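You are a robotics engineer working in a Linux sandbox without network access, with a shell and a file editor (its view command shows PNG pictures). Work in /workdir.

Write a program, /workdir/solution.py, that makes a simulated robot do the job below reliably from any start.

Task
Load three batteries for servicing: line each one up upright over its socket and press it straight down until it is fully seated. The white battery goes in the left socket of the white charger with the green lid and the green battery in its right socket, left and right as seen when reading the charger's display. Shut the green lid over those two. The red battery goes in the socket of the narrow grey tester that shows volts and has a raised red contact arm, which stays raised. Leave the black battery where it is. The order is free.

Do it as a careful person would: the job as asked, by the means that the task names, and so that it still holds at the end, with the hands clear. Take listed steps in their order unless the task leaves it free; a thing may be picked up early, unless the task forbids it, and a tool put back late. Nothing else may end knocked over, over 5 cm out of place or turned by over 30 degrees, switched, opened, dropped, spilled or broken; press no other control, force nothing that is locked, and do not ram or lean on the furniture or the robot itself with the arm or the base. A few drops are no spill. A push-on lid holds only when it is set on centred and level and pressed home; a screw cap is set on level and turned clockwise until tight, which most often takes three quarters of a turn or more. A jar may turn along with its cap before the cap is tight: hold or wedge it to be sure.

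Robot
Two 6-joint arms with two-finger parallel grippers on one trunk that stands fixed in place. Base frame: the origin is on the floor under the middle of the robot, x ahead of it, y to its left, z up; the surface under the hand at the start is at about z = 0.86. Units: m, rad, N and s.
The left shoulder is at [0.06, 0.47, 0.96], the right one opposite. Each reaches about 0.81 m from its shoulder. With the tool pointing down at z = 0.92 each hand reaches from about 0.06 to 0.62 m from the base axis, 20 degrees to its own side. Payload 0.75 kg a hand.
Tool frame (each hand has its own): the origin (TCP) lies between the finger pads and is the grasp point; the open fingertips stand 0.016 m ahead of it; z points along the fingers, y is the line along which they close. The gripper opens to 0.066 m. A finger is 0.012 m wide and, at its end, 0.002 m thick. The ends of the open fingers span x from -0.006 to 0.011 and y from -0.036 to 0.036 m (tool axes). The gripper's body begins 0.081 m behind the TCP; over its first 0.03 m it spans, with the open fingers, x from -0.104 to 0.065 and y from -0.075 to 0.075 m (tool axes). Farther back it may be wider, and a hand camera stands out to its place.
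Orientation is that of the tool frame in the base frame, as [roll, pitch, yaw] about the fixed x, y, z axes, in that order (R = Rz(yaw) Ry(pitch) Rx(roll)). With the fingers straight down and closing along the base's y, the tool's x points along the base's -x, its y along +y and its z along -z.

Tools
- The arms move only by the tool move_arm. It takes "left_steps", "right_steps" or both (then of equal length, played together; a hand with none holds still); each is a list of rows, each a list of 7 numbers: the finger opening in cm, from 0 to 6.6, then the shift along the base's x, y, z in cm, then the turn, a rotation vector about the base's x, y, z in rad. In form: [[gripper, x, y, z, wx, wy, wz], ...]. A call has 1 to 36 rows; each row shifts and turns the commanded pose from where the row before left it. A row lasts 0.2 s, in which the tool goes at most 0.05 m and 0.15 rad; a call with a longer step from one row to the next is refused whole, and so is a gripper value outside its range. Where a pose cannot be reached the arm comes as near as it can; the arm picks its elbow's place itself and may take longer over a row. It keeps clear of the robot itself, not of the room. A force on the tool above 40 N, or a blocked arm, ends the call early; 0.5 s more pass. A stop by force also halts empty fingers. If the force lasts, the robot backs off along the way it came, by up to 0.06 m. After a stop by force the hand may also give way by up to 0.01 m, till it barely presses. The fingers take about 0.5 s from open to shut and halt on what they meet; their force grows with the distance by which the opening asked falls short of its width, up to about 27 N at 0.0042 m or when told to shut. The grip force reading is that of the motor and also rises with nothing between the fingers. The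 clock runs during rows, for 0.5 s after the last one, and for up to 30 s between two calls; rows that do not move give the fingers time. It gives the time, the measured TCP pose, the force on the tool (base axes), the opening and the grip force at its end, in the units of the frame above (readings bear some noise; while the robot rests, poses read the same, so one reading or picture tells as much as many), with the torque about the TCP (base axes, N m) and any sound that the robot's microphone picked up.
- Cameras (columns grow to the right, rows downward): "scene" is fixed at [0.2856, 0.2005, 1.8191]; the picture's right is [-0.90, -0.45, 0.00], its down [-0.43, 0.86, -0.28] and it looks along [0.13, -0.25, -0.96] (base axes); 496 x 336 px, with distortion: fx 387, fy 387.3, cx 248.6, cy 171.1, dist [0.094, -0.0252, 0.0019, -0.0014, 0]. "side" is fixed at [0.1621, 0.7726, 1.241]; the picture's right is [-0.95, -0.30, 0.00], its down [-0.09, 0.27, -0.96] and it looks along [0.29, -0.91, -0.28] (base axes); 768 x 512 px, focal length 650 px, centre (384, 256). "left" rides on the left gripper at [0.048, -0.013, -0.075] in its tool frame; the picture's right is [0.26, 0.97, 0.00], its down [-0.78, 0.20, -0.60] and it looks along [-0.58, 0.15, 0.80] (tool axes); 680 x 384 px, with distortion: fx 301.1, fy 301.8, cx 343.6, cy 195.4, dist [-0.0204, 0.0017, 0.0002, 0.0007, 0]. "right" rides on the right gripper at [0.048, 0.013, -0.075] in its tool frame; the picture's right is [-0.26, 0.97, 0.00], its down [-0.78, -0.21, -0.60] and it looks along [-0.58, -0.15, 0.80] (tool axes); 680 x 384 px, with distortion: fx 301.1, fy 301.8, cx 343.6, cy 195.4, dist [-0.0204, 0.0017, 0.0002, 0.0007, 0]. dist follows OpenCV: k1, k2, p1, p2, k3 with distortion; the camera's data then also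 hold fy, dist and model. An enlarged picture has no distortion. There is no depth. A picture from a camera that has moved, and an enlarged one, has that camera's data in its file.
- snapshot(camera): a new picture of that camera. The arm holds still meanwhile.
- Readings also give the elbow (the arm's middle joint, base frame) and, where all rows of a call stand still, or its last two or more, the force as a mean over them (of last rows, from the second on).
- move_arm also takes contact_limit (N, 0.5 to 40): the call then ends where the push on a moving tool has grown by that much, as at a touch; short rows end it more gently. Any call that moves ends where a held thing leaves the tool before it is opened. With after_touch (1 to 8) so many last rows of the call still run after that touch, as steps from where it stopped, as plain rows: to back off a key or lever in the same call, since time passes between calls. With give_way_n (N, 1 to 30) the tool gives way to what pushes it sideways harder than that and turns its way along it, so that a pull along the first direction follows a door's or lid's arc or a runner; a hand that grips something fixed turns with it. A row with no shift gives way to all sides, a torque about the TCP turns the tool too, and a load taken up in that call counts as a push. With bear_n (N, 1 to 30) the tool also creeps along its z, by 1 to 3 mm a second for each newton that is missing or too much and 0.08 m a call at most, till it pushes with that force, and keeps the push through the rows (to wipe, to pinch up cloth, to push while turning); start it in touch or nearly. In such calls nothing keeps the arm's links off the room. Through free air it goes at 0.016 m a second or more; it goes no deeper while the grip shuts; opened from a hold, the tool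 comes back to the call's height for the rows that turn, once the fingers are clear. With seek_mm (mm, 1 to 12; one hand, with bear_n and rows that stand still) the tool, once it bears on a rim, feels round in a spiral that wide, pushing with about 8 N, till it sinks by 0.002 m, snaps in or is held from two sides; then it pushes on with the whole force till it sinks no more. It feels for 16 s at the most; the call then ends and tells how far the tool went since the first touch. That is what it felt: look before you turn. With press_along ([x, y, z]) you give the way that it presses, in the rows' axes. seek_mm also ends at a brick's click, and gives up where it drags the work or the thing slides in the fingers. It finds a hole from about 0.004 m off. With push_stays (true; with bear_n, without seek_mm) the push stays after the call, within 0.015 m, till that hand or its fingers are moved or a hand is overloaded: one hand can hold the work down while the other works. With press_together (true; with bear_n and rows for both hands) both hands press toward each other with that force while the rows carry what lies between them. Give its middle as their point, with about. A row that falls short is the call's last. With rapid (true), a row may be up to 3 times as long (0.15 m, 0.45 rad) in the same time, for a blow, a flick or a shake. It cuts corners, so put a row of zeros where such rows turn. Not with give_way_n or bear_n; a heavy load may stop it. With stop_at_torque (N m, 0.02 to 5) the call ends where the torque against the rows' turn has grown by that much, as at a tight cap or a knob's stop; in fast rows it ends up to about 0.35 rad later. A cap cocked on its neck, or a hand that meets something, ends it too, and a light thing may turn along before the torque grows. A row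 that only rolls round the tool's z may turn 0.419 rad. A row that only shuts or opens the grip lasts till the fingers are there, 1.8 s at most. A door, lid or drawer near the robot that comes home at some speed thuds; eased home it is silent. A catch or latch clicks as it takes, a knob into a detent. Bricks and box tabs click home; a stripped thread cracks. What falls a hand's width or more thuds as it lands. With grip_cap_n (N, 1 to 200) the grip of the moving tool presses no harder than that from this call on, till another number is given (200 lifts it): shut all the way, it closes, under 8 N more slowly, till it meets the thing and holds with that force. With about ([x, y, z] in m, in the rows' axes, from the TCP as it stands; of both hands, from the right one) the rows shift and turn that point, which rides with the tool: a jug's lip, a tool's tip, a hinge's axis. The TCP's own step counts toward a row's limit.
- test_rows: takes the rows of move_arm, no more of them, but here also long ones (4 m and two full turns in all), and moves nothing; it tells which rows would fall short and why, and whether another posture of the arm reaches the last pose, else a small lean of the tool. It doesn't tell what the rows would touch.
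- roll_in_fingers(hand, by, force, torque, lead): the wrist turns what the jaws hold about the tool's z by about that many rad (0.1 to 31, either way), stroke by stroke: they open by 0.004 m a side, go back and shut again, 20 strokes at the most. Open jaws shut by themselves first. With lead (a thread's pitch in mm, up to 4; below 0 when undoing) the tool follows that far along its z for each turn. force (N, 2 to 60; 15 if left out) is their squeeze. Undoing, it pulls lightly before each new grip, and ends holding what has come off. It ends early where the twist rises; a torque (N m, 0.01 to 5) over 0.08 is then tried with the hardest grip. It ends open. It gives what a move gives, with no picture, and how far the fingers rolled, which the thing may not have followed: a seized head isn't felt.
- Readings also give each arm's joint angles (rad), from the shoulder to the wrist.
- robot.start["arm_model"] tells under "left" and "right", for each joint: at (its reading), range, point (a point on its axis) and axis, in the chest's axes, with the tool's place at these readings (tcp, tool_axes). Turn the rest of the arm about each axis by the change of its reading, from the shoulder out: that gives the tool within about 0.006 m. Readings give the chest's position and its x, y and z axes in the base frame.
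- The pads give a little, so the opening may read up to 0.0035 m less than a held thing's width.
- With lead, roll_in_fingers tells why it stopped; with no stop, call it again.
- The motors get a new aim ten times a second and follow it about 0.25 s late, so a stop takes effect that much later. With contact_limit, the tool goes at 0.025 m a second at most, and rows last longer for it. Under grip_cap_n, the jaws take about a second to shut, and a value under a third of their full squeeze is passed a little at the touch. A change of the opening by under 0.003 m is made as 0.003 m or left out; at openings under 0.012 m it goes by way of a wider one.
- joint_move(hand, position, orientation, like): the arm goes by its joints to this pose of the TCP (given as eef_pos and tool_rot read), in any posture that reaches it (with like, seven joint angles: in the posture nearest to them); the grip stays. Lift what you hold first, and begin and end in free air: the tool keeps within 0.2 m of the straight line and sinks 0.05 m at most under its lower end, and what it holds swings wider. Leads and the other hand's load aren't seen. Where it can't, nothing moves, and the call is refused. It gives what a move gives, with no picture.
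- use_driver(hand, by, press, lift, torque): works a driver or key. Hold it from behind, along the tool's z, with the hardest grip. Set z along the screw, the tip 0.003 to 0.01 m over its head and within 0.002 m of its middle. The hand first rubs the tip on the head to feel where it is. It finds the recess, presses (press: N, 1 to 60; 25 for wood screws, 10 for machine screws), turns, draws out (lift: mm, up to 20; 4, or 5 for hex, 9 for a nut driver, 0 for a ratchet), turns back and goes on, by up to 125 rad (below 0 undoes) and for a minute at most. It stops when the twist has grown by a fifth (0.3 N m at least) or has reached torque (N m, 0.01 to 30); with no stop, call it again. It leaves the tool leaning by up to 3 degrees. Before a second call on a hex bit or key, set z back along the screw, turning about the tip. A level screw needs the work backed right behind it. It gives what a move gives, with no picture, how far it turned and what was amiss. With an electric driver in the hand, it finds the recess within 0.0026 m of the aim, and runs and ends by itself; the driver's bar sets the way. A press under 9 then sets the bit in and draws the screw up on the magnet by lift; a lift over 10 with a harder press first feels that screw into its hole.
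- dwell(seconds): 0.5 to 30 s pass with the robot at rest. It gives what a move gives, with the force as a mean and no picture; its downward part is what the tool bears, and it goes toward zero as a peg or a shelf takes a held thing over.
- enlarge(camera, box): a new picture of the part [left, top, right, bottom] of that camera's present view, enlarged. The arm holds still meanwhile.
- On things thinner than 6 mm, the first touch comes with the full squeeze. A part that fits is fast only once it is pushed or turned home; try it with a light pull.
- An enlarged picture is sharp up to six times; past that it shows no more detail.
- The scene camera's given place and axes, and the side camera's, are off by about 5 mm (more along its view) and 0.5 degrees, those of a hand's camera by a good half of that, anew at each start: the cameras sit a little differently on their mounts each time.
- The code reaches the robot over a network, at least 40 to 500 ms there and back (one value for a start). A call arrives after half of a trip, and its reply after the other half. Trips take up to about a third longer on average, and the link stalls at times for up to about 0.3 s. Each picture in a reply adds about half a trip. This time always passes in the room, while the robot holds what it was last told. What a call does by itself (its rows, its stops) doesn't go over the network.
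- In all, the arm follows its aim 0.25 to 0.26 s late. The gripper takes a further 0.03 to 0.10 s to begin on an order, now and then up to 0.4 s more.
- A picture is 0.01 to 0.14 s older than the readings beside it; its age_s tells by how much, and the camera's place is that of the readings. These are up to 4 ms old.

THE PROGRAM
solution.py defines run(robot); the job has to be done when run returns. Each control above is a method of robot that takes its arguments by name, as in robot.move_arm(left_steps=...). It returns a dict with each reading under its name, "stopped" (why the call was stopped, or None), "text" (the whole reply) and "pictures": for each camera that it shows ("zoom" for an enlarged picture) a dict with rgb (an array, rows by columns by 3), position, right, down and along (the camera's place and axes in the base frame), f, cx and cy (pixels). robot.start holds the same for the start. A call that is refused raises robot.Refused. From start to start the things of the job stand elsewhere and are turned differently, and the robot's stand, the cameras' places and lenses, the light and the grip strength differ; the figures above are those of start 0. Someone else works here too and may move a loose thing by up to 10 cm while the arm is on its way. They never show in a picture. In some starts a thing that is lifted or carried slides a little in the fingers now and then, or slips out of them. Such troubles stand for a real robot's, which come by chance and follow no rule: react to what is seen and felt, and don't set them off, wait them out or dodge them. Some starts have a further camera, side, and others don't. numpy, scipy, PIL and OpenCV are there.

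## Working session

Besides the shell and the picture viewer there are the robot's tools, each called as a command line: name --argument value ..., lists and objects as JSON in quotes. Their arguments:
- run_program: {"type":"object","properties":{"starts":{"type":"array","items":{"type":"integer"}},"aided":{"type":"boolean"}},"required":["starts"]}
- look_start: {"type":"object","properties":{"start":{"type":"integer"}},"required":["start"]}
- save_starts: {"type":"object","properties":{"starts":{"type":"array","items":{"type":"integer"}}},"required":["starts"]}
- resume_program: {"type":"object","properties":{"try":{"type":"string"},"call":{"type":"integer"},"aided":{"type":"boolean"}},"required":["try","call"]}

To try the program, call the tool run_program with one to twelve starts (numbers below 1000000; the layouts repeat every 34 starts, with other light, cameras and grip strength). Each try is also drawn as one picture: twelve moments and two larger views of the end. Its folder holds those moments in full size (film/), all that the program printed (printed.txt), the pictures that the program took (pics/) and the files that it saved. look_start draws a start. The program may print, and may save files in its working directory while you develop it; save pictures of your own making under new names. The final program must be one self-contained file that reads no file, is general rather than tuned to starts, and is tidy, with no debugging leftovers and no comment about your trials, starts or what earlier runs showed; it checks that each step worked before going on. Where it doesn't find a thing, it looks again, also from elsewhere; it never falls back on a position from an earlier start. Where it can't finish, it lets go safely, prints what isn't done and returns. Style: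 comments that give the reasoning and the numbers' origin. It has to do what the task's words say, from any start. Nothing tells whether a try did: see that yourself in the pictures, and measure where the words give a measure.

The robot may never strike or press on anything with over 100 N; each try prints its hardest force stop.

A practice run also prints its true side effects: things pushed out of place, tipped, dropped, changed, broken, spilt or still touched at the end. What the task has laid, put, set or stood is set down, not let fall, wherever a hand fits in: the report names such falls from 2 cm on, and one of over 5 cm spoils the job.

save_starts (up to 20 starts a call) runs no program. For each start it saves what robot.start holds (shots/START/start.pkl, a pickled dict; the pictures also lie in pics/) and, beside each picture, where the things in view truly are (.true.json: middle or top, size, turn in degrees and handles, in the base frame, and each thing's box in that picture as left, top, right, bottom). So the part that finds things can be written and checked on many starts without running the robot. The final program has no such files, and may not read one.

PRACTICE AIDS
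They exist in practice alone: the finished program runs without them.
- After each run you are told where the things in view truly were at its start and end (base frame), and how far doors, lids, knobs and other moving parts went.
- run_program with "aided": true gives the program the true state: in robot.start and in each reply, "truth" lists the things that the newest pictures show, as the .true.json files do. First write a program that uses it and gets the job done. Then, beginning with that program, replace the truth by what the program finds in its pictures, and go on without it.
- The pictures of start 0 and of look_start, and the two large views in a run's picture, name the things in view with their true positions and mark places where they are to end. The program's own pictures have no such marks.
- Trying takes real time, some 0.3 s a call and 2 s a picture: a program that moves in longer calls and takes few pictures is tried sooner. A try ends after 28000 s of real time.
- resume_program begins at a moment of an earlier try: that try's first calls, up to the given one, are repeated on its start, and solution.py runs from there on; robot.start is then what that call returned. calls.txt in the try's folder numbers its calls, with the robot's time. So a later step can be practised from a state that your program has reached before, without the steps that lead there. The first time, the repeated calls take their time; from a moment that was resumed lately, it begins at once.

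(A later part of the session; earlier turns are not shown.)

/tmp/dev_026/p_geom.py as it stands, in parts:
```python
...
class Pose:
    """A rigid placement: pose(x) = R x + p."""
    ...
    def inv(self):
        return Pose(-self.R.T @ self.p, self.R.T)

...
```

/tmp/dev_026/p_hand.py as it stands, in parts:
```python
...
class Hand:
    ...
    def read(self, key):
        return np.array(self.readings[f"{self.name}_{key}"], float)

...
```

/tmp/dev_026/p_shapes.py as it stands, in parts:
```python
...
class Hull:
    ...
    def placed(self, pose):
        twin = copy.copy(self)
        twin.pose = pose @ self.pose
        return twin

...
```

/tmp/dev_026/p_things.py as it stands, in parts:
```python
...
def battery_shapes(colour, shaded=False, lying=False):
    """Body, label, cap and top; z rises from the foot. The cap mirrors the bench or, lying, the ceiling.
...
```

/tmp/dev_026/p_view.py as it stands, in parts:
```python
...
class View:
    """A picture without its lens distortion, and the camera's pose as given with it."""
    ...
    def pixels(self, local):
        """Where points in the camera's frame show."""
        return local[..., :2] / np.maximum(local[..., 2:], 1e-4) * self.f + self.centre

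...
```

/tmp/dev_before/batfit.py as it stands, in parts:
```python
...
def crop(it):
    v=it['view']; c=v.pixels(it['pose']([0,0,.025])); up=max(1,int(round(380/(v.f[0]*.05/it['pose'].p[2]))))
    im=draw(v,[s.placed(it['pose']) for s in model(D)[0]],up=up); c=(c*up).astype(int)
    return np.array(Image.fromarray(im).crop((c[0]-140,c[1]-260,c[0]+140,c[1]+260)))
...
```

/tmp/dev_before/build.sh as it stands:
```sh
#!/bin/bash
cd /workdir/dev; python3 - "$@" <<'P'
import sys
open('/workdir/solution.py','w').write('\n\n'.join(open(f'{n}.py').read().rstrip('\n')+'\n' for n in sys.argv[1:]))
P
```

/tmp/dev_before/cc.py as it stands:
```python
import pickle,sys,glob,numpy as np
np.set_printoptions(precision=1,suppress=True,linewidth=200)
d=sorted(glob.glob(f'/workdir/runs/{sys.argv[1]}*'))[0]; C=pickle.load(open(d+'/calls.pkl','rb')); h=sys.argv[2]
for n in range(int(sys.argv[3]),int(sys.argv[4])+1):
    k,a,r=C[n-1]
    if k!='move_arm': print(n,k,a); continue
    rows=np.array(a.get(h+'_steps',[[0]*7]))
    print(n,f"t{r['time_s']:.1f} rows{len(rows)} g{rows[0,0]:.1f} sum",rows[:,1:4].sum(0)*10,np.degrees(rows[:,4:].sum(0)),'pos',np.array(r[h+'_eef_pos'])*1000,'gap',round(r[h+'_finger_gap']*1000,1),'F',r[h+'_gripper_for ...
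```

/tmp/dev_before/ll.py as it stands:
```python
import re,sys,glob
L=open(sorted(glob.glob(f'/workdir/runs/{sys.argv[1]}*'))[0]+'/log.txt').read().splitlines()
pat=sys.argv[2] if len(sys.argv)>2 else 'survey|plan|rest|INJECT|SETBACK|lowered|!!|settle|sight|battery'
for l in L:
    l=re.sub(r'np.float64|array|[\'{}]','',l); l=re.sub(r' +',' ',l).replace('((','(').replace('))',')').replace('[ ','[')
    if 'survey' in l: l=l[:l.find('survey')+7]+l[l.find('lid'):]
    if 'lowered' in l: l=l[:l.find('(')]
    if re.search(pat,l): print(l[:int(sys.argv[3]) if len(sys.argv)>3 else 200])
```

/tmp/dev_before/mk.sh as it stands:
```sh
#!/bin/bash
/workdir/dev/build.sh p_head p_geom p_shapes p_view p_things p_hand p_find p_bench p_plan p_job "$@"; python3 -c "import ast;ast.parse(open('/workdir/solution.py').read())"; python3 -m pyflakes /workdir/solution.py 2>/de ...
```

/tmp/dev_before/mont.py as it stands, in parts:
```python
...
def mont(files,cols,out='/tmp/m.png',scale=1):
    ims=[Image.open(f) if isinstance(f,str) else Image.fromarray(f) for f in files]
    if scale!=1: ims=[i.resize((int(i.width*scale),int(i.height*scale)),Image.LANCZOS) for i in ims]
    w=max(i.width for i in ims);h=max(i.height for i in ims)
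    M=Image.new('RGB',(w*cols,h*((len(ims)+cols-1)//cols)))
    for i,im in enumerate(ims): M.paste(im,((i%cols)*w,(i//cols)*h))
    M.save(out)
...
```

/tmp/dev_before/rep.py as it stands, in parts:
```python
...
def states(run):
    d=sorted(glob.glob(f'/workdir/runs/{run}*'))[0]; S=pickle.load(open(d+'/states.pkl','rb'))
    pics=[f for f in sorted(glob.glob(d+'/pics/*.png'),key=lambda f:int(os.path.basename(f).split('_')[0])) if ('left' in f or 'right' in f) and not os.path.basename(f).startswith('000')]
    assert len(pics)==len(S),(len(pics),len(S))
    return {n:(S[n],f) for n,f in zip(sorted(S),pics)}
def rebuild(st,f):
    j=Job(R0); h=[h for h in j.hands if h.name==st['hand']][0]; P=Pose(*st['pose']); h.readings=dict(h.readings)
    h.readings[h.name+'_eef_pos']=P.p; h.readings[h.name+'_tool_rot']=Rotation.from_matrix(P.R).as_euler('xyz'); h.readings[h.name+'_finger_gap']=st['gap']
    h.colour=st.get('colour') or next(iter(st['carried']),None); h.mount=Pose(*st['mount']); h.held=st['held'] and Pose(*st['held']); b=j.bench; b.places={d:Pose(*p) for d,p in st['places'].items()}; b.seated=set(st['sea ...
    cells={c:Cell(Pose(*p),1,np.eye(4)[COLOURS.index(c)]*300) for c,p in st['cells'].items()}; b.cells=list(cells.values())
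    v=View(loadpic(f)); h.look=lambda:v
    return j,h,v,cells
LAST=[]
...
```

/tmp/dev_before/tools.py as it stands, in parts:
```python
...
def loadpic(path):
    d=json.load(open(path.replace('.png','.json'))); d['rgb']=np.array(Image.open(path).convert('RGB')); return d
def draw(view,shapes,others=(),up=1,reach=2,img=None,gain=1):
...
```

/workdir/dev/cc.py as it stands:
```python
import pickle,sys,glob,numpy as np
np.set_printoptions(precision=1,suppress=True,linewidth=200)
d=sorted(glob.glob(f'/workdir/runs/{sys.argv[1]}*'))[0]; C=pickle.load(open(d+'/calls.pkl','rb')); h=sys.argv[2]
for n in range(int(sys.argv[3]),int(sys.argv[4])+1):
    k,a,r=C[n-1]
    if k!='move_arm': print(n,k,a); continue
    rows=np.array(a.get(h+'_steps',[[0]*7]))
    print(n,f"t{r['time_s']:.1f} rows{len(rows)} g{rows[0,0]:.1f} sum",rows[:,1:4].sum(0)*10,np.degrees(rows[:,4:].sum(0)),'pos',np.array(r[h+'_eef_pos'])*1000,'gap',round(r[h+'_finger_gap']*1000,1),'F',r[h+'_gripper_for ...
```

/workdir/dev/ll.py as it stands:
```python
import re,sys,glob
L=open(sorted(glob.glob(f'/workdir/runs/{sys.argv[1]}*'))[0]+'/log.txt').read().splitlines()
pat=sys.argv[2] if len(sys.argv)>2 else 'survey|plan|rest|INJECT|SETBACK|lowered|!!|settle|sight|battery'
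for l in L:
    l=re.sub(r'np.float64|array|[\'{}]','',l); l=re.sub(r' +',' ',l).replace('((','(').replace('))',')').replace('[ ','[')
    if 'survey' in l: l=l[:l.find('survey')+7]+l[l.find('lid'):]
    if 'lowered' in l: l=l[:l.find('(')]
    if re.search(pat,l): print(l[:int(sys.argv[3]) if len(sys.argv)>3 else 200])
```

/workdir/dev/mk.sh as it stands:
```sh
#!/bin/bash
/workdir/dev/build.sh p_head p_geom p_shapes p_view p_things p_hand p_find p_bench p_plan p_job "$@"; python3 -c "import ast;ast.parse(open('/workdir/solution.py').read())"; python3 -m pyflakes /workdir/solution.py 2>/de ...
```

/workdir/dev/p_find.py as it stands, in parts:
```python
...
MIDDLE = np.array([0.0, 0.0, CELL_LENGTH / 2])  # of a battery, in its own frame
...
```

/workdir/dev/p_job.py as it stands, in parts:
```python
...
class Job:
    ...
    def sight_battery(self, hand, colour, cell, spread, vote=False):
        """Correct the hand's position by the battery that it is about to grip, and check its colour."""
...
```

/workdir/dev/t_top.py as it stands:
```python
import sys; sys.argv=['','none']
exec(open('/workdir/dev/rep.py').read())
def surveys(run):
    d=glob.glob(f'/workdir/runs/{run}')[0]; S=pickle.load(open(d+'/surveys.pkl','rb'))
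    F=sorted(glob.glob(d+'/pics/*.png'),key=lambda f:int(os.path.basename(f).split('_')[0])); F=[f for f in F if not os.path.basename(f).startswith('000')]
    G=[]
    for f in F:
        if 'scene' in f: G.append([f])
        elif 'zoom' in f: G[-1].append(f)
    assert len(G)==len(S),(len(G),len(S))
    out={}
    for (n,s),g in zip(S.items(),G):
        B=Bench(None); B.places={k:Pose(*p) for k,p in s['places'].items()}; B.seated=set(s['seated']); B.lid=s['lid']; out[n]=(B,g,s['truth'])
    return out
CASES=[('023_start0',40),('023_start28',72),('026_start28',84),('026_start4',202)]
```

```bash
cd /workdir; dev/mk.sh; for s in 0 4 28; do echo "=== $s"; python3 dev/ll.py 027_start$s 'plan|SETBACK|!!|INJECT|rest' 130; done; python3 dev/ll.py 027_start28 'survey|battery' 170 | sed -n 5,16p
```

```text
=== 0
[8] plan white left lean 40 heading -7 open 0.036 at 38 
[24] !! move_arm None left hand out of reach, approached as far as the arm can: row 4 (row 4: the arm is stretched; short by 0.015
[25] !! move_arm None left hand out of reach, approached as far as the arm can: row 1 (row 1: the arm is stretched; short by 0.013
[27] !! move_arm None left hand out of reach, approached as far as the arm can: row 1 (row 1: the arm is stretched; short by 0.006
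[28] !! move_arm None left hand out of reach, approached as far as the arm can: row 1 (row 1: the arm is stretched; short by 0.005
[28] INJECT lay white [-37. 25.] 22
[30] !! move_arm None left hand out of reach, approached as far as the arm can: row 1 (row 1: the arm is stretched; short by 0.003
[31] !! move_arm None left hand out of reach, approached as far as the arm can: row 2 (row 2: the arm is stretched; short by 0.009
[40] plan white left lean 115 heading -72 open 0.036 at 7 LYING
[54] !! move_arm stopped in row 6 (left hand): the held thing left the tool; the commanded pose is now the measured one stopped in
[63] plan white left lean 115 heading -70 open 0.036 at 7 LYING
[81] rest white [357.7 117.7 867. ] axis [-70.7 -70.7 0. ] hd -135
[109] plan green right lean 45 heading -53 open 0.036 at 38 
[137] INJECT lay green [-36. -27.] 0
[146] plan green right lean 115 heading 17 open 0.036 at 7 LYING
[159] rest green [315.9 -63.5 867. ] axis [96.6 -25.9 0. ] hd -15
[189] plan red left lean 15 heading -11 open 0.036 at 36 
[207] INJECT lay red [-54. 12.] 22
[216] plan red left lean 125 heading -77 open 0.036 at 7 LYING
[232] rest red [323.5 204.1 867. ] axis [25.9 -96.6 0. ] hd -75
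[260] plan green right lean 55 heading -15 open 0.036 at 43 LYING
[333] plan red left lean 115 heading -74 open 0.036 at 7 LYING
[347] rest red [336.5 244.1 867. ] axis [-25.9 -96.6 0. ] hd -105
[373] plan white left lean 55 heading -133 open 0.036 at 43 LYING
[485] plan red left lean 55 heading -104 open 0.036 at 43 LYING
[494] !! move_arm stopped in row 8 (left hand): the held thing left the tool; the commanded pose is now the measured one stopped i
[503] plan red left lean 55 heading -102 open 0.036 at 43 LYING
=== 4
[15] plan white right lean 30 heading 25 open 0.036 at 37 
[36] INJECT lay white [-37. -33.] 22
[53] plan white right lean 125 heading 66 open 0.036 at 7 LYING
[71] rest white [377.7 -77.7 867. ] axis [-70.7 70.7 0. ] hd 135
[105] plan green right lean 20 heading 37 open 0.036 at 36 
[108] sight_battery SETBACK what was taken for the green battery is of another colour 7 0.85/51
[123] plan red left lean 25 heading -40 open 0.036 at 37 
[146] INJECT lay red [-55. 9.] 22
[163] plan red right lean -65 heading 77 open 0.036 at 7 LYING
[177] rest red [423.5 -55.9 867. ] axis [25.9 -96.6 0. ] hd 105
[213] plan green right lean 20 heading 14 open 0.036 at 36 
[230] INJECT lay green [-30. 28.] 22
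[239] plan green right lean 55 heading -102 open 0.036 at 43 LYING
[305] plan white right lean 55 heading 135 open 0.036 at 43 LYING
[417] plan red right lean 55 heading -74 open 0.036 at 43 LYING
=== 28
[15] plan white right lean 45 heading 17 open 0.036 at 38 
[37] INJECT lay white [-42. 25.] 22
[54] plan white right lean 45 heading 23 open 0.066 at 25 LYING
[82] plan white right lean 45 heading 23 open 0.066 at 25 LYING
[94] sight_battery SETBACK the white battery is not where it was 0.38/111
[180] plan white left lean 125 heading 2 open 0.036 at 7 LYING
[183] sight_battery SETBACK the white battery is not where it was 4 0.56/46
[199] plan green right lean 35 heading 17 open 0.036 at 37 
[223] INJECT lay green [-30. 21.] 22
[241] plan red left lean 25 heading 65 open 0.036 at 37 
[260] INJECT lay red [-48. 15.] 22
[276] plan red left lean 135 heading -96 open 0.036 at 7 LYING
[290] rest red [398.3 187.5 867. ] axis [86.6 50. 0. ] hd 30
[326] plan green right lean 45 heading 0 open 0.066 at 25 LYING
[340] rest green [427.5 -68.3 867. ] axis [50. -86.6 0. ] hd 30
[374] plan green right lean 55 heading -60 open 0.036 at 43 LYING
[435] plan red left lean 55 heading 30 open 0.036 at 43 LYING
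[582] plan white left lean 55 heading -175 open 0.036 at 43 LYING
[587] sight_battery SETBACK the white battery is not where it was 4 0.40/61
[54] survey lid 100 [] white: ([553.4, -54.9]), 0.64, LYING), green: ([481.2, -158.2]), 0.15, ), red: ([427.6, 297.1]), 0.87, ), black: ([386.7, -114.4]), 0.56, ) 4
[59] battery white 0.58/67 [8.3 3.5 -4.9] pad-axis [-37.2 -43.7 62.7]
[62] battery white 0.50/89 [0.2 0.3 1.4] pad-axis [-10.8 -31.9 27.5]
[64] battery white 0.47/107 [-1.1 -0.5 1.5] pad-axis [5.5 -24.9 8.2]
[82] survey lid 100 [] white: ([549.6, -45.9]), 0.15, LYING), green: ([481.3, -158.1]), 0.18, ), red: ([427.6, 297.1]), 0.87, ), black: ([386.7, -114.4]), 0.59, ) 4
[88] battery white 0.48/64 [1.6 1.6 -0.9] pad-axis [-44. -45.2 63.2]
[91] battery white 0.51/87 [-1.3 -0.7 0.4] pad-axis [-13.2 -32.4 26.4]
[94] sight_battery SETBACK the white battery is not where it was 0.38/111
[111] survey lid 100 [] white: ([550. , -46.4]), 0.06, LYING), green: ([481.3, -158.2]), 0.18, ), red: ([427.6, 297.1]), 0.87, ), black: ([386.7, -114.4]), 0.58, ) 4
[149] survey lid 100 [] white: ([550.3, -46.6]), 0.06, LYING), green: ([481.3, -158.2]), 0.51, ), red: ([427.5, 297.2]), 0.87, ), black: ([386.7, -114.4]), 0.56, ) 4
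[183] sight_battery SETBACK the white battery is not where it was 4 0.56/46
[199] survey lid 100 [] white: ([550.2, -46.7]), 0.06, LYING), green: ([481.2, -158.2]), 0.56, ), red: ([427.5, 297.2]), 0.87, ), black: ([386.7, -114.5]), 0.58, ) 4
```

```bash
cd /workdir; cat > /tmp/c.py <<'E'
exec(open('/workdir/dev/t_top.py').read())
ims=[]; S=surveys('027_start28'); St=states('027_start28')
for n in (54,82):
    B,g,T=S[n]; v=View(loadpic(g[1])); P=B.places['charger']; c=v.pixels(v.given.inv()(P([-.02,0,.03]))).astype(int)
    st=St[59 if n==54 else 88][0]; cell=Pose(*st['cells']['white'])
    print([(t['centre'],t.get('yaw'),t.get('tilt')) for t in T if 'recharg' in t['name']][0],cell(MIDDLE),cell.R[:,2],P.p)
    ims.append(draw(v,placed(battery_shapes('white',True),v.given.inv()@cell))[max(0,c[1]-120):c[1]+120,c[0]-140:c[0]+140])
for n in (59,62,64):
    st,f=St[n]; j,h,v,cells=rebuild(st,f); LAST.clear()
    try: j.sight_battery(h,'white',cells['white'],.008 if n==59 else .003)
    except Setback as e: print(e)
    fit,sh,oth=LAST[-1]; ims.append(crop(v,draw(v,sh,oth),sh,1,(140,120)))
mont(ims,5,'/tmp/m3.png')
E
python3 /tmp/c.py; python3 dev/cc.py 027_start28 right 63 68 | cut -c1-150
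```

```text
([0.568, -0.086, 0.889], -157.0, 90) [ 0.563 -0.078  0.889] [ 0.3845 -0.9231 -0.    ] [ 0.5961 -0.0942  0.86  ]
([0.568, -0.086, 0.889], -157.0, 90) [ 0.5593 -0.0689  0.889 ] [ 0.3879 -0.9217 -0.    ] [ 0.5961 -0.0942  0.86  ]
63 t101.0 rows5 g6.6 sum [ 17.3   7.6 -21.3] [-0.1 -0.2 -0.2] pos [551.4 -88.9 908.4] gap 65.7 F 0.0 [-18.8, -15.6, -0.7] 
64 snapshot {'camera': 'right'}
65 t103.1 rows4 g0.0 sum [0. 0. 0.] [0. 0. 0.] pos [553.  -88.6 909.3] gap 0.0 F 16.4 [-0.9, 0.7, 2.3] 
66 t104.9 rows4 g6.6 sum [0. 0. 0.] [0. 0. 0.] pos [553.3 -89.1 909.2] gap 65.7 F 0.0 [-12.7, -12.0, 0.0] 
67 t106.9 rows7 g6.6 sum [ 0.4  0.5 84. ] [-0.  -0.   0.1] pos [554.4 -86.7 967.4] gap 65.7 F 0.1 [-4.6, -3.1, -8.9] 
68 t108.1 rows3 g6.6 sum [-0.8 -1.9 25.7] [ 1.3 -1.8 -0.1] pos [554.6 -87.3 988.7] gap 65.7 F 0.0 [-0.8, -1.1, -8.9] 
```

View /tmp/m3.png

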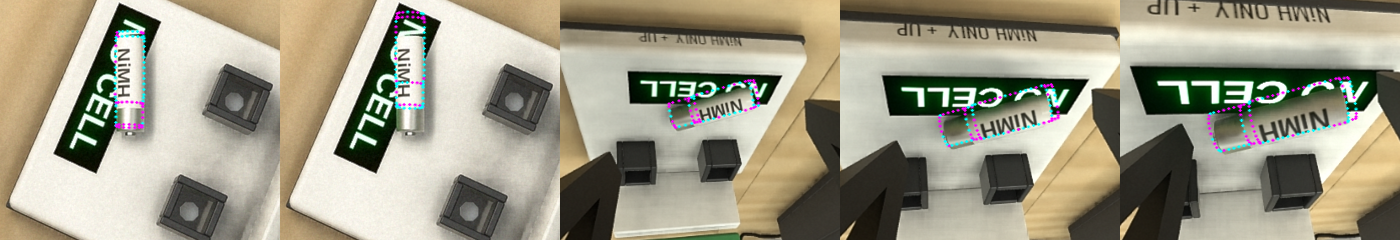

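```bash
cd /workdir; ls; ls dev; wc -l solution.py dev/good_024.py; awk 'length>120' solution.py | head; grep -n "dbg\|debug\|DEBUG" solution.py | head
```

```text
dev
lay.py
lay2.py
pics
runs
shots
solution.py
start0
an1.py
an2.py
bak1
base0.py
batfit.py
build.sh
cand_026.py
cc.py
ed.py
fing.py
fing2.py
fing3.py
fitdims.py
genfit.py
good_012.py
good_014.py
good_015.py
good_019.py
good_024.py
inj.sh
j1.py
j2.py
jj.py
kin.py
lg.sh
ll.py
load.py
lying.py
mk.sh
mont.py
p_bench.py
p_debug.py
p_find.py
p_geom.py
p_hand.py
p_head.py
p_job.py
p_plan.py
p_shapes.py
p_things.py
p_view.py
rep.py
sum.py
sv.sh
t2.py
t3.py
t4.py
t_bench.py
t_find.py
t_ly.py
t_plan.py
t_plan2.py
t_plan3.py
t_rest.py
t_seat.py
t_seat2.py
t_seat3.py
t_sock.py
t_top.py
t_vote.py
tl.py
tools.py
x1.py
x2.py
x3.py
x4.py
x5.py
  1584 solution.py
  1495 dev/good_024.py
  3079 total
```

```bash
cd /workdir; sed -n 1,520p solution.py
```

```text
"""Load the white and green batteries into the charger and the red one into the tester, then shut the lid.

A socket leaves a battery 2 mm a side, while the hands' readings are off by up to 2 cm. So everything is
found by fitting the outlines of simple solids to the edges in a picture. The scene camera tells where
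things are and checks each step; a hand's own camera then tells where that hand is relative to them, again
and again as it comes nearer. Touch tells when a battery is down.

The job goes in rounds: survey the bench, then do one step. Whatever goes wrong ends only its round, so
that a battery that has been moved, or has slipped and fallen over, is simply found and fetched anew.
"""
import collections
import copy
import functools
import itertools

import cv2
import numpy as np
from scipy.linalg import block_diag
from scipy.ndimage import gaussian_filter1d
from scipy.optimize import linear_sum_assignment
from scipy.spatial import ConvexHull, cKDTree
from scipy.spatial.transform import Rotation


# ----------------------------------------------------------------------------------------------
# Geometry
# ----------------------------------------------------------------------------------------------
UP = np.array([0.0, 0.0, 1.0])


def unit(v):
    v = np.asarray(v, float)
    return v / np.maximum(np.linalg.norm(v, axis=-1, keepdims=True), 1e-12)


def turn(vector):
    return Rotation.from_rotvec(vector).as_matrix()


def turn_of(matrix):
    return Rotation.from_matrix(matrix).as_rotvec()


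def about_y(a):
    return np.array([[np.cos(a), 0, np.sin(a)], [0, 1, 0], [-np.sin(a), 0, np.cos(a)]])


def about_z(a):
    return np.array([[np.cos(a), -np.sin(a), 0], [np.sin(a), np.cos(a), 0], [0, 0, 1]])


class Pose:
    """A rigid placement: pose(x) = R x + p."""

    def __init__(self, p=(0, 0, 0), R=np.eye(3)):
        self.p, self.R = np.array(p, float), np.array(R, float)

    def __call__(self, points):
        return np.asarray(points, float) @ self.R.T + self.p

    def __matmul__(self, other):
        return Pose(self(other.p), self.R @ other.R)

    def inv(self):
        return Pose(-self.R.T @ self.p, self.R.T)

    def shifted(self, d):
        return Pose(self.p + d, self.R)

    def nudged(self, step, pivot):
        """Shifted by step[:3] and turned by the rotation vector step[3:] about the point pivot."""
        R = turn(step[3:])
        return Pose(pivot + R @ (self.p - pivot) + step[:3], R @ self.R)


# ----------------------------------------------------------------------------------------------
# Shapes: each can be hit by rays, and gives its outline as seen from a point
# ----------------------------------------------------------------------------------------------
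def spaced(a, b, step):
    n = max(1, int(np.linalg.norm(b - a) / step))
    return a + np.outer((np.arange(n) + 0.5) / n, b - a)


class Hull:
    """A convex solid, given by its corners, with its edges rounded by `bevel`."""

    def __init__(self, corners, colour, bevel=0.0, weight=1.0, pose=None):
        self.colour, self.bevel, self.weight, self.pose = colour, bevel, weight, pose or Pose()
        corners = np.array(corners, float)
        hull = ConvexHull(corners)
        self.corners, planes = corners, hull.equations
        self.hull = corners + bevel * np.sign(corners - corners.mean(0))  # corners that enclose it
        self.edges = [(corners[np.intersect1d(hull.simplices[i], hull.simplices[j])], planes[[i, j]])
                      for i, near in enumerate(hull.neighbors) for j in near
                      if j > i and planes[i, :3] @ planes[j, :3] < 0.999]
        self.planes = np.unique(planes.round(7), axis=0) - [0, 0, 0, bevel]
        if bevel:
            # A chamfer along each edge stands for its rounding when rays are cast.
            normals = unit([faces[:, :3].sum(0) for _, faces in self.edges])
            offsets = -(corners @ normals.T).max(0) - bevel
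            self.planes = np.vstack([self.planes, np.c_[normals, offsets]])

    def placed(self, pose):
        twin = copy.copy(self)
        twin.pose = pose @ self.pose
        return twin

    def middle(self):
        return self.pose(self.corners.mean(0))

    def gap(self, points):
        """How far the points lie outside the solid, at least (below zero: inside)."""
        return (self.pose.inv()(points) @ self.planes[:, :3].T + self.planes[:, 3]).max(-1)

    def hit(self, eye, rays):
        """Distance along each ray to the solid (inf for a miss)."""
        height = self.planes[:, :3] @ self.pose.inv()(eye) + self.planes[:, 3]
        slope = rays @ self.pose.R @ self.planes[:, :3].T
        t = -height / np.where(slope == 0, 1e-12, slope)
        enter, leave = np.where(slope < 0, t, 0).max(1), np.where(slope < 0, np.inf, t).min(1)
        return np.where(enter < leave, enter, np.inf)

    def outline(self, eye, step):
        """Points of the silhouette, and the outward normal at each."""
        eye, points, normals = self.pose.inv()(eye), [], []
        for (a, b), faces in self.edges:
            facing = faces[:, :3] @ eye + faces[:, 3] - self.bevel
            if facing[0] * facing[1] < 0:
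                n = unit(np.cross(b - a, eye - a))
                n *= np.sign(n @ (a - self.corners.mean(0)))
                line = spaced(a, b, step) + self.bevel * n
                points.append(line)
                normals.append(np.tile(n, (len(line), 1)))
        return self.pose(np.vstack(points)), np.vstack(normals) @ self.pose.R.T


def box(xs, ys, zs, colour, bevel=0.0, weight=1.0, pose=None):
    spans = [(low + bevel, high - bevel) for low, high in (xs, ys, zs)]
    return Hull(list(itertools.product(*spans)), colour, bevel, weight, pose)


class Rod(Hull):
    """A round solid along z."""

    def __init__(self, radius, zs, colour, weight=1.0, pose=None):
        self.radius, self.zs = radius, zs
        self.colour, self.weight, self.pose = colour, weight, pose or Pose()
        self.corners = np.outer(zs, UP)
        a = np.arange(24) * np.pi / 12
        self.hull = np.vstack([np.c_[radius * np.cos(a), radius * np.sin(a), 0 * a + z] for z in zs])
        self.planes = np.vstack([np.c_[np.cos(a), np.sin(a), 0 * a, 0 * a - radius],
                                 [[0, 0, -1, zs[0]], [0, 0, 1, -zs[1]]]])

    def outline(self, eye, step):
        eye, r = self.pose.inv()(eye), self.radius
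        toward, half = np.arctan2(eye[1], eye[0]), np.arccos(min(1.0, r / np.hypot(*eye[:2])))
        points, normals = [], []
        for a in (toward - half, toward + half):
            n = np.array([np.cos(a), np.sin(a), 0])
            points.append(spaced(r * n + self.zs[0] * UP, r * n + self.zs[1] * UP, step))
            normals.append(np.tile(n, (len(points[-1]), 1)))
        # Of an end that faces the eye the far arc is silhouette, of one that doesn't the near arc.
        for z, out in zip(self.zs, (-1, 1)):
            faces = (eye[2] - z) * out > 0
            middle, span = (toward + np.pi, np.pi - half) if faces else (toward, half)
            count = max(3, int(2 * span * r / step))
            a = middle + span * ((np.arange(count) + 0.5) / count * 2 - 1)
            rim = np.c_[r * np.cos(a), r * np.sin(a), 0 * a + z]
            n = unit(np.cross(np.c_[-np.sin(a), np.cos(a), 0 * a], eye - rim))
            points.append(rim)
            normals.append(n * np.sign(((rim - np.mean(self.zs) * UP) * n).sum(1))[:, None])
        return self.pose(np.vstack(points)), np.vstack(normals) @ self.pose.R.T


def cast(shapes, eye, rays):
    """For each ray the distance to the first shape it meets, and that shape's index (-1: none)."""
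    depths = np.array([s.hit(eye, rays) for s in shapes])
    nearest = depths.min(0)
    return nearest, np.where(np.isfinite(nearest), depths.argmin(0), -1)


def gaps(shapes, points):
    return np.min([shape.gap(points) for shape in shapes], axis=0)


# ----------------------------------------------------------------------------------------------
# Pictures
# ----------------------------------------------------------------------------------------------
def tones(rgb, wood):
    """Red, and the excess of green and of blue over it, all relative to the bench's colour. Shadows on
    the bench change only the first, while white and steel show in the last, bright or shaded."""
    relative = (np.asarray(rgb, np.float32) / np.asarray(wood, np.float32))
    return relative - relative[..., :1] * np.float32([0, 1, 1])


class View:
    """A picture without its lens distortion, and the camera's pose as given with it."""

    def __init__(self, picture):
        rgb = np.ascontiguousarray(picture["rgb"]).astype(np.float32)
        self.f = np.array([picture["f"], picture.get("fy", picture["f"])], float)
        self.centre = np.array([picture["cx"], picture["cy"]]) - 0.5  # pixel middles lie at +0.5
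        self.size = np.array(rgb.shape[1::-1])
        self.valid = np.ones(rgb.shape[:2], bool)
        if picture.get("dist") is not None:
            K = np.array([[self.f[0], 0, self.centre[0]], [0, self.f[1], self.centre[1]], [0, 0, 1]])
            maps = cv2.initUndistortRectifyMap(K, np.array(picture["dist"], float), None, K,
                                               tuple(int(n) for n in self.size), cv2.CV_32FC1)
            rgb = cv2.remap(rgb, *maps, cv2.INTER_CUBIC, borderMode=cv2.BORDER_REPLICATE)
            self.valid = np.all([(m >= 0) & (m <= n - 1) for m, n in zip(maps, self.size)], axis=0)
        self.rgb = np.clip(rgb, 0, 255)
        u, _, vt = np.linalg.svd(np.array([picture["right"], picture["down"], picture["along"]]).T)
        self.given = Pose(picture["position"], u @ vt)
        self._slopes = {}
        # Light and colour cast differ from camera to camera, so colours are judged against the bench's.
        # Wood is redder than it is green, and greener than it is blue: WOOD has 0.25 and 0.44 here.
        warmth = np.log((self.rgb[..., :2] + 5) / (self.rgb[..., 1:] + 5))
        woody = np.all((warmth > [0.08, 0.2]) & (warmth < [0.45, 0.65]), axis=2) & (self.rgb[..., 0] > 70)
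        self.wood = np.median(self.rgb[woody], axis=0) if woody.mean() > 0.02 else np.array(WOOD, float)
        self.tones = tones(self.rgb, self.wood)
        r, g, b = np.moveaxis(cv2.GaussianBlur(self.tones, (0, 0), 0.7), -1, 0)
        # The limits lie a third of the way or less from the bench's tones to a sleeve's, since blur mixes
        # the bench into anything so thin; black is what is darker than the bench's deepest shadows.
        red, green = (g < -0.2 * r) & (r > 0.25), (g > 0.15 * r + 0.04) & (g > b + 0.1 * r)
        black = (r < 0.42) & ~red & ~green
        white = (b > 0.2 * r) & ~black & ~red & ~green
        self.labels = np.select([white, green, red, black], range(4), BARE)  # indices into COLOURS

    def pixels(self, local):
        """Where points in the camera's frame show."""
        return local[..., :2] / np.maximum(local[..., 2:], 1e-4) * self.f + self.centre

    def rays(self, pixels):
        flat = (np.asarray(pixels, float) - self.centre) / self.f
        return unit(np.concatenate([flat, np.ones_like(flat[..., :1])], axis=-1))

    def shows(self, pixels, margin=3):
        inside = np.all((pixels >= margin) & (pixels <= self.size - 1 - margin), axis=-1)
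        at = np.clip(pixels, 0, self.size - 1).astype(int)
        return inside & self.valid[at[..., 1], at[..., 0]]

    def at(self, image, local):
        """The values of an image of this size where points in the camera's frame show."""
        column, row = np.moveaxis(np.rint(np.clip(self.pixels(local), 0, self.size - 1)).astype(int), -1, 0)
        return image[row, column]

    def cover(self, shapes):
        """Which pixels show one of these shapes (in the camera's frame)."""
        mask = np.zeros(self.labels.shape, np.uint8)
        for shape in shapes:
            corners = shape.pose(shape.hull)
            corners[:, 2] = corners[:, 2].clip(0.005)
            cv2.fillConvexPoly(mask, cv2.convexHull(np.rint(self.pixels(corners)).astype(np.int32)), 1)
        return mask > 0

    def slopes(self, blur):
        """Colour gradients (x then y, three channels each) of the picture blurred by so many pixels.

        They are relative to the local brightness and saturate at about a 25 % step, so that an edge
        counts alike in any light and a strong edge cannot outvote several fair ones.
        """
        if blur not in self._slopes:
            smooth = cv2.GaussianBlur(self.tones, (0, 0), blur)
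            g = np.dstack([cv2.Sobel(smooth, -1, 1, 0), cv2.Sobel(smooth, -1, 0, 1)]) * (2.5 * blur / 8)
            knee = 0.25 * (cv2.GaussianBlur(smooth[..., 0], (0, 0), 2 * blur) + 0.3)
            self._slopes[blur] = g / np.sqrt((g * g).sum(2) + knee * knee)[..., None]
        return self._slopes[blur]


def sample(image, pixels):
    """Bilinear values of the image at pixels (any leading shape); zero outside it."""
    flat = pixels.reshape(-1, 2).astype(np.float32)
    grid = np.zeros((-(-len(flat) // 1000) * 1000, 2), np.float32)  # remap takes no long rows
    grid[:len(flat)] = flat
    values = cv2.remap(image, grid.reshape(-1, 1000, 2), None, cv2.INTER_LINEAR)
    return values.reshape(len(grid), -1)[:len(flat)].reshape(*pixels.shape[:-1], -1)


class Edges:
    """The visible outline points of some shapes (in the camera's frame), with the colour step expected
    across each. `others` may hide them or lie behind them; where nothing does, the bench shows. Beside
    a shape whose colour is None any step will do."""

    def __init__(self, view, shapes, others=(), spacing=5.0):
        eye, everything = np.zeros(3), [*shapes, *others]
        parts = [(i, *s.outline(eye, spacing * np.linalg.norm(s.middle()) / view.f[0]))
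                 for i, s in enumerate(shapes) if s.weight and s.middle()[2] > 0.015]
        parts = parts or [(0, np.zeros((0, 3)), np.zeros((0, 3)))]
        owner = np.concatenate([np.full(len(p), i) for i, p, _ in parts])
        points, outward = (np.vstack([part[k] for part in parts]) for k in (1, 2))
        pixels = view.pixels(points)
        normals = unit(outward[:, :2] / view.f)
        keep = (points[:, 2] > 0.015) & view.shows(pixels)
        owner, points, pixels, normals = owner[keep], points[keep], pixels[keep], normals[keep]
        # An outline point shows if its own shape lies just inside it and nothing nearer just outside.
        _, inner = cast(everything, eye, view.rays(pixels - 1.2 * normals))
        depth, outer = cast(everything, eye, view.rays(pixels + 1.2 * normals))
        colours = tones([s.colour or [np.nan] * 3 for s in everything] + [WOOD], WOOD)
        step = colours[outer] - colours[owner]
        contrast = np.linalg.norm(step, axis=1) / (np.linalg.norm(colours[outer] + colours[owner], axis=1) + 0.5)
        step, contrast = np.nan_to_num(step), np.nan_to_num(contrast, nan=1.0)
        keep = (inner == owner) & (depth > np.linalg.norm(points, axis=1) - 0.0025) & (contrast > 0.08)
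        self.owner, self.points, self.pixels, self.normals = owner[keep], points[keep], pixels[keep], normals[keep]
        self.step = unit(step[keep])
        self.weight = np.array([s.weight for s in shapes])[self.owner] * np.minimum(1, contrast[keep] / 0.2)

    def __len__(self):
        return len(self.points)

    def expected_part(self, slopes):
        """How much of the colour slopes across the outline (..., point, colour) is as expected."""
        return np.where(self.step.any(1), (slopes * self.step).sum(-1), np.linalg.norm(slopes, axis=-1))

    def agreement(self, view, blur, pixels):
        """How well the picture's gradients at these pixels match the outline, point by point (1 at best)."""
        at = np.rint(np.clip(pixels, 0, view.size - 1)).astype(int)
        seen = view.slopes(blur)[at[..., 1], at[..., 0]]
        across = seen[..., :3] * self.normals[:, :1] + seen[..., 3:] * self.normals[:, 1:]
        return self.expected_part(across) * np.all(np.abs(at - pixels) < 1, axis=-1)

    def offsets(self, view, reach):
        """How far along its normal the picture's edge lies from each point, and how clear it is (0 to 1)."""
        t = np.arange(-reach - 3, reach + 3.01, 0.5)
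        line = self.pixels[:, None] + t[:, None] * self.normals[:, None]
        side = self.normals[:, None, ::-1] * [1, -1]
        colour = sum(sample(view.tones, line + k * side) for k in range(-2, 3)) / 5
        slope = gaussian_filter1d(colour, 2.0, axis=1, order=1, mode="nearest") * 2
        along = self.expected_part(slope.swapaxes(0, 1)).T
        strength = along.clip(0) * (along / (np.linalg.norm(slope, axis=2) + 1e-6)) ** 2
        peak = (strength[:, 1:-1] >= strength[:, :-2]) & (strength[:, 1:-1] > strength[:, 2:])
        knee = 0.025 * (gaussian_filter1d(colour[..., 0], 4.0, axis=1, mode="nearest") + 0.5)
        clear = (strength ** 2 / (strength ** 2 + knee ** 2))[:, 1:-1] * peak * (np.abs(t[1:-1]) <= reach)
        clear *= view.shows(line[:, 1:-1], 2)
        best = (clear * np.exp(-0.5 * (t[1:-1] / reach) ** 2)).argmax(1)
        rows = np.arange(len(self))
        a, b, c = (along[rows, best + k] for k in range(3))
        fine = np.clip(0.5 * (a - c) / np.minimum(a - 2 * b + c, -1e-6), -1, 1)
        return t[best + 1] + 0.5 * fine, clear[rows, best]

    def jacobian(self, view, pivot):
        """Pixels along the normal for a shift, and a turn about pivot, of the shapes (camera axes)."""
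        m = self.normals * view.f
        g = np.c_[m, -(m * self.points[:, :2]).sum(1) / self.points[:, 2]] / self.points[:, 2:]
        return np.hstack([g, np.cross(self.points - pivot, g)])


Fit = collections.namedtuple("Fit", "pose share count")


def refine(view, shapes, pose, prior, sigma, others=(), reaches=(8, 5, 3, 2, 2), pivot=(0, 0, 0), swell=0.3):
    """Fit the pose (in the camera's frame) of a set of shapes to the picture's edges.

    sigma: how far the pose may lie from `prior`, as three shifts and three turns in the shapes' own
    axes about their point `pivot`. swell: by how many pixels the whole outline may look too wide or
    too narrow. Gives the pose, the share of the outline found within 1.5 pixels of it, and the number
    of outline points. Chance edges (grain, print, shadows) make up a share of about a third, and the
    thing itself one of 0.6 to 0.95; the limits at which fits are accepted lie between these.
    """
    share, count = 0.0, 0
    for reach in reaches:
        edges = Edges(view, placed(shapes, pose), others)
        count = len(edges)
        if count < 8:
            return Fit(pose, 0.0, count)
        gap, clear = edges.offsets(view, reach)
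        axes, centre = block_diag(prior.R, prior.R), pose(pivot)
        J = np.c_[edges.jacobian(view, centre) @ axes, np.ones(count)]
        off = np.r_[np.r_[centre - prior(pivot), turn_of(pose.R @ prior.R.T)] @ axes, 0]
        stiff, step = 1 / np.square([*sigma, swell]), np.zeros(7)
        # Neighbouring points share their errors, so each counts as being good to a pixel only.
        for scale in np.array([1.0, 0.6, 0.4, 0.3, 0.3]) * reach:
            w = edges.weight * clear / (1 + ((gap - J @ step) / scale) ** 2) ** 2
            step = np.linalg.solve(J.T @ (w[:, None] * J) + np.diag(stiff), J.T @ (w * gap) - stiff * off)
        pose = pose.nudged(axes @ step[:6], centre)
        share = np.average(clear * (np.abs(gap - J @ step) < 1.5), weights=edges.weight)
    return Fit(pose, share, count)


def sweep(view, shapes, poses, shifts, others=()):
    """Try each pose with each shift (all in the camera's frame; the shifts form a regular grid).
    Gives the best shifted pose for each, the one whose outline agrees most with the picture first."""
    found = []
    for pose in poses:
        pitch = np.linalg.norm(shifts[1] - shifts[0]) * view.f[0] / np.linalg.norm(pose.p)
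        blur = float(np.clip(np.round(0.7 * pitch), 1, 5))
        edges = Edges(view, placed(shapes, pose), others, spacing=2 + 2 * blur)
        if len(edges) >= 6:
            scores = edges.agreement(view, blur, view.pixels(edges.points + shifts[:, None])) @ edges.weight
            found.append((scores.max() / np.sqrt(edges.weight.sum()), pose.shifted(shifts[scores.argmax()])))
    return [pose for _, pose in sorted(found, key=lambda pair: -pair[0])]


def grid(radii, step):
    """Points on a regular grid that reaches so far from the origin along x, y and z."""
    counts = np.rint(np.divide(radii, step)).astype(int)
    return step * np.array(list(itertools.product(*(range(-n, n + 1) for n in counts))))


def track(view, shapes, guesses, shifts, sigma, others=(), pivot=(0, 0, 0), swell=0.3):
    """Fit shapes that are expected at the first guess, but may be near any guess moved by any shift."""
    expected = guesses[0]
    fits = [refine(view, shapes, pose, expected, sigma, others, pivot=pivot, swell=swell)
            for pose in [expected, *sweep(view, shapes, guesses, shifts, others)[:3]]]
    return max(fits, key=lambda fit: fit.share * np.sqrt(fit.count))


def skin(shapes, step):
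    """Points about `step` apart on the surface of these shapes."""
    corners = np.vstack([shape.pose(shape.hull) for shape in shapes])
    points = (corners.min(0) + corners.max(0)) / 2 + grid(np.ptp(corners, axis=0) / 2 + step, step)
    return points[np.abs(gaps(shapes, points)) <= step / 2]


# ----------------------------------------------------------------------------------------------
# The things of the job. Sizes are measured on enlarged pictures; colours are as they show when
# the bench shows as WOOD.
# ----------------------------------------------------------------------------------------------
BENCH = 0.86  # the height of the bench, as the task gives it
WOOD, DARK, STEEL = (175, 135, 85), (38, 34, 31), (165, 158, 150)
SLEEVES = {"white": (190, 178, 162), "green": (52, 100, 42), "red": (150, 35, 25), "black": (35, 31, 27)}
COLOURS, BARE = list(SLEEVES), 4  # what a pixel may show: one of these colours, or else bare bench
CELL_RADIUS, CELL_LENGTH = 0.007, 0.050
FLOOR, RIM = 0.022, 0.044  # a socket's floor and rim over the bench; its 18 mm leave 2 mm a side
HINGE, LID_OPEN = np.array([0.062, 0.0, 0.076]), np.radians(100)

# A device's x runs from its display to its hinge, so whoever reads the display has +y on the left.
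SOCKETS = {"white": ("charger", np.array([0.02, 0.03, FLOOR])),
           "green": ("charger", np.array([0.02, -0.03, FLOOR])),
           "red": ("tester", np.array([0.02, 0.0, FLOOR]))}


def mm(*values):
    return np.array(values, float) / 1000


def battery_shapes(colour, shaded=False, lying=False):
    """Body, label, cap and top; z rises from the foot. The cap mirrors the bench or, lying, the ceiling.
    In the hand's shadow the cap and a white sleeve may be lighter or darker than what is behind them."""
    sleeve = None if shaded and colour == "white" else SLEEVES[colour]
    cap, top = (None, None) if shaded else (None if lying else WOOD, STEEL)
    return [Rod(0.0068, mm(0.4, 36.2), sleeve), Rod(0.00725, mm(3, 33), sleeve),
            Rod(0.00675, mm(36.2, 47.3), cap), Rod(0.0065, mm(47.3, 47.7), top, weight=0.5)]


def socket_shape(colour):
    return box(mm(-12.9, 12.9), mm(-12.9, 12.9), (0, RIM - FLOOR), DARK, 0.0008, pose=Pose(SOCKETS[colour][1]))


def lid_shapes(angle):
    hinge = Pose(HINGE, about_y(angle) @ about_z(np.pi))
    return [box(mm(0.7, 62.2), mm(-49.6, 49.6), mm(-3.1, 4.3), SLEEVES["green"], 0.002, 0.5, hinge),
            box(mm(62, 78.3), mm(-24.8, 24.8), mm(-1.9, 3.4), DARK, 0.0015, 0.5, hinge)]


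def charger_shapes():
    """Sockets, case, plinth (its shadow blurs its outline), hinge wall and display."""
    return [socket_shape("white"), socket_shape("green"),
            box(mm(-65, 65), mm(-65, 65), mm(5.6, 22), (195, 182, 168), 0.0048),
            box(mm(-65, 65), mm(-65, 65), mm(2, 9.8), DARK, 0.001, 0.3),
            box(mm(51.5, 64), mm(-49.3, 49.3), mm(20, 73.2), (170, 160, 150), 0.002),
            box(mm(-53.3, -30), mm(-32.4, 51.2), mm(21.9, 22.4), (8, 14, 6))]


def tester_shapes():
    """Socket, case, plinth, post, display, contact arm and test button."""
    hinge = Pose(mm(62, 0, 79), about_y(LID_OPEN) @ about_z(np.pi))
    return [socket_shape("red"), box(mm(-70, 70), mm(-42.4, 42.4), mm(5.6, 22), (118, 108, 102), 0.0024),
            box(mm(-70, 70), mm(-43, 43), mm(2, 9.8), DARK, 0.001, 0.3),
            box(mm(56.1, 67.9), mm(-11.8, 11.8), mm(22, 75.7), DARK, 0.0015),
            box(mm(-60.8, -34.9), mm(-20.2, 42.3), mm(21.9, 22.4), (160, 160, 130)),
            box(mm(-3.7, 66.9), mm(-9.8, 9.8), mm(-2.5, 2.8), SLEEVES["red"], 0.0015, 0.5, hinge),
            Rod(0.0087, mm(22, 27.5), SLEEVES["red"], pose=Pose(mm(-18, -28, 0)))]


def finger_shapes(gap):
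    """Each finger's wedge, knuckle and root in the tool's frame, for that reading of the gap."""
    shapes = []
    for side in (1, -1):
        def across(*span):
            return sorted(side * (gap / 2 + mm(*span)))
        wedge = [*itertools.product(mm(-2.9, 7.4), across(1, 2.8), [0.020]),
                 *itertools.product(mm(-20.5, 17.5), across(5.7, 24.9), [-0.030])]
        shapes += [Hull(wedge, DARK),
                   Rod(0.0099, across(6, 27.4), DARK, 0.0, Pose(mm(17.7, 0, -48.8), turn([-np.pi / 2, 0, 0]))),
                   box(mm(-21, 20), across(6, 25), mm(-81, -29), DARK, weight=0.0)]
    return shapes


def wrist_shapes():
    """Camera, finger rail, the block opposite the camera, and wrist, in the tool's frame."""
    spans = [((30, 66), (-28, 28), (-100, -66)), ((-35, 35), (-75, 75), (-115, -81)),
             ((-112, -30), (-22, 22), (-140, -90)), ((-40, 40), (-40, 40), (-240, -110))]
    return [box(*(mm(*span) for span in block), DARK) for block in spans]


def placed(shapes, pose):
    return [shape.placed(pose) for shape in shapes]


# ----------------------------------------------------------------------------------------------
# Arms
# ----------------------------------------------------------------------------------------------
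UPPER_ARM, FOREARM, WRIST_TO_TCP = 0.3059, 0.300, 0.200  # from the arm model's joint points


class Setback(Exception):
    """A step did not work out; the hands retire and the bench is surveyed anew."""


def tool_axes(heading, tilt):
    """The tool's orientation with level jaws, leaning by `tilt` from straight down toward `heading`."""
    return about_z(heading) @ about_y(-tilt) @ np.diag([-1.0, 1.0, -1.0])


def forearm_axes(wrist):
    """The forearm's axes (z along it) with the wrist there, counted from the shoulder, and the elbow up."""
    span = np.linalg.norm(wrist)
    droop = np.arccos(np.clip((span ** 2 + FOREARM ** 2 - UPPER_ARM ** 2) / (2 * span * FOREARM), -1, 1))
    return about_z(np.arctan2(wrist[1], wrist[0])) @ about_y(np.arccos(wrist[2] / span) + droop)
```

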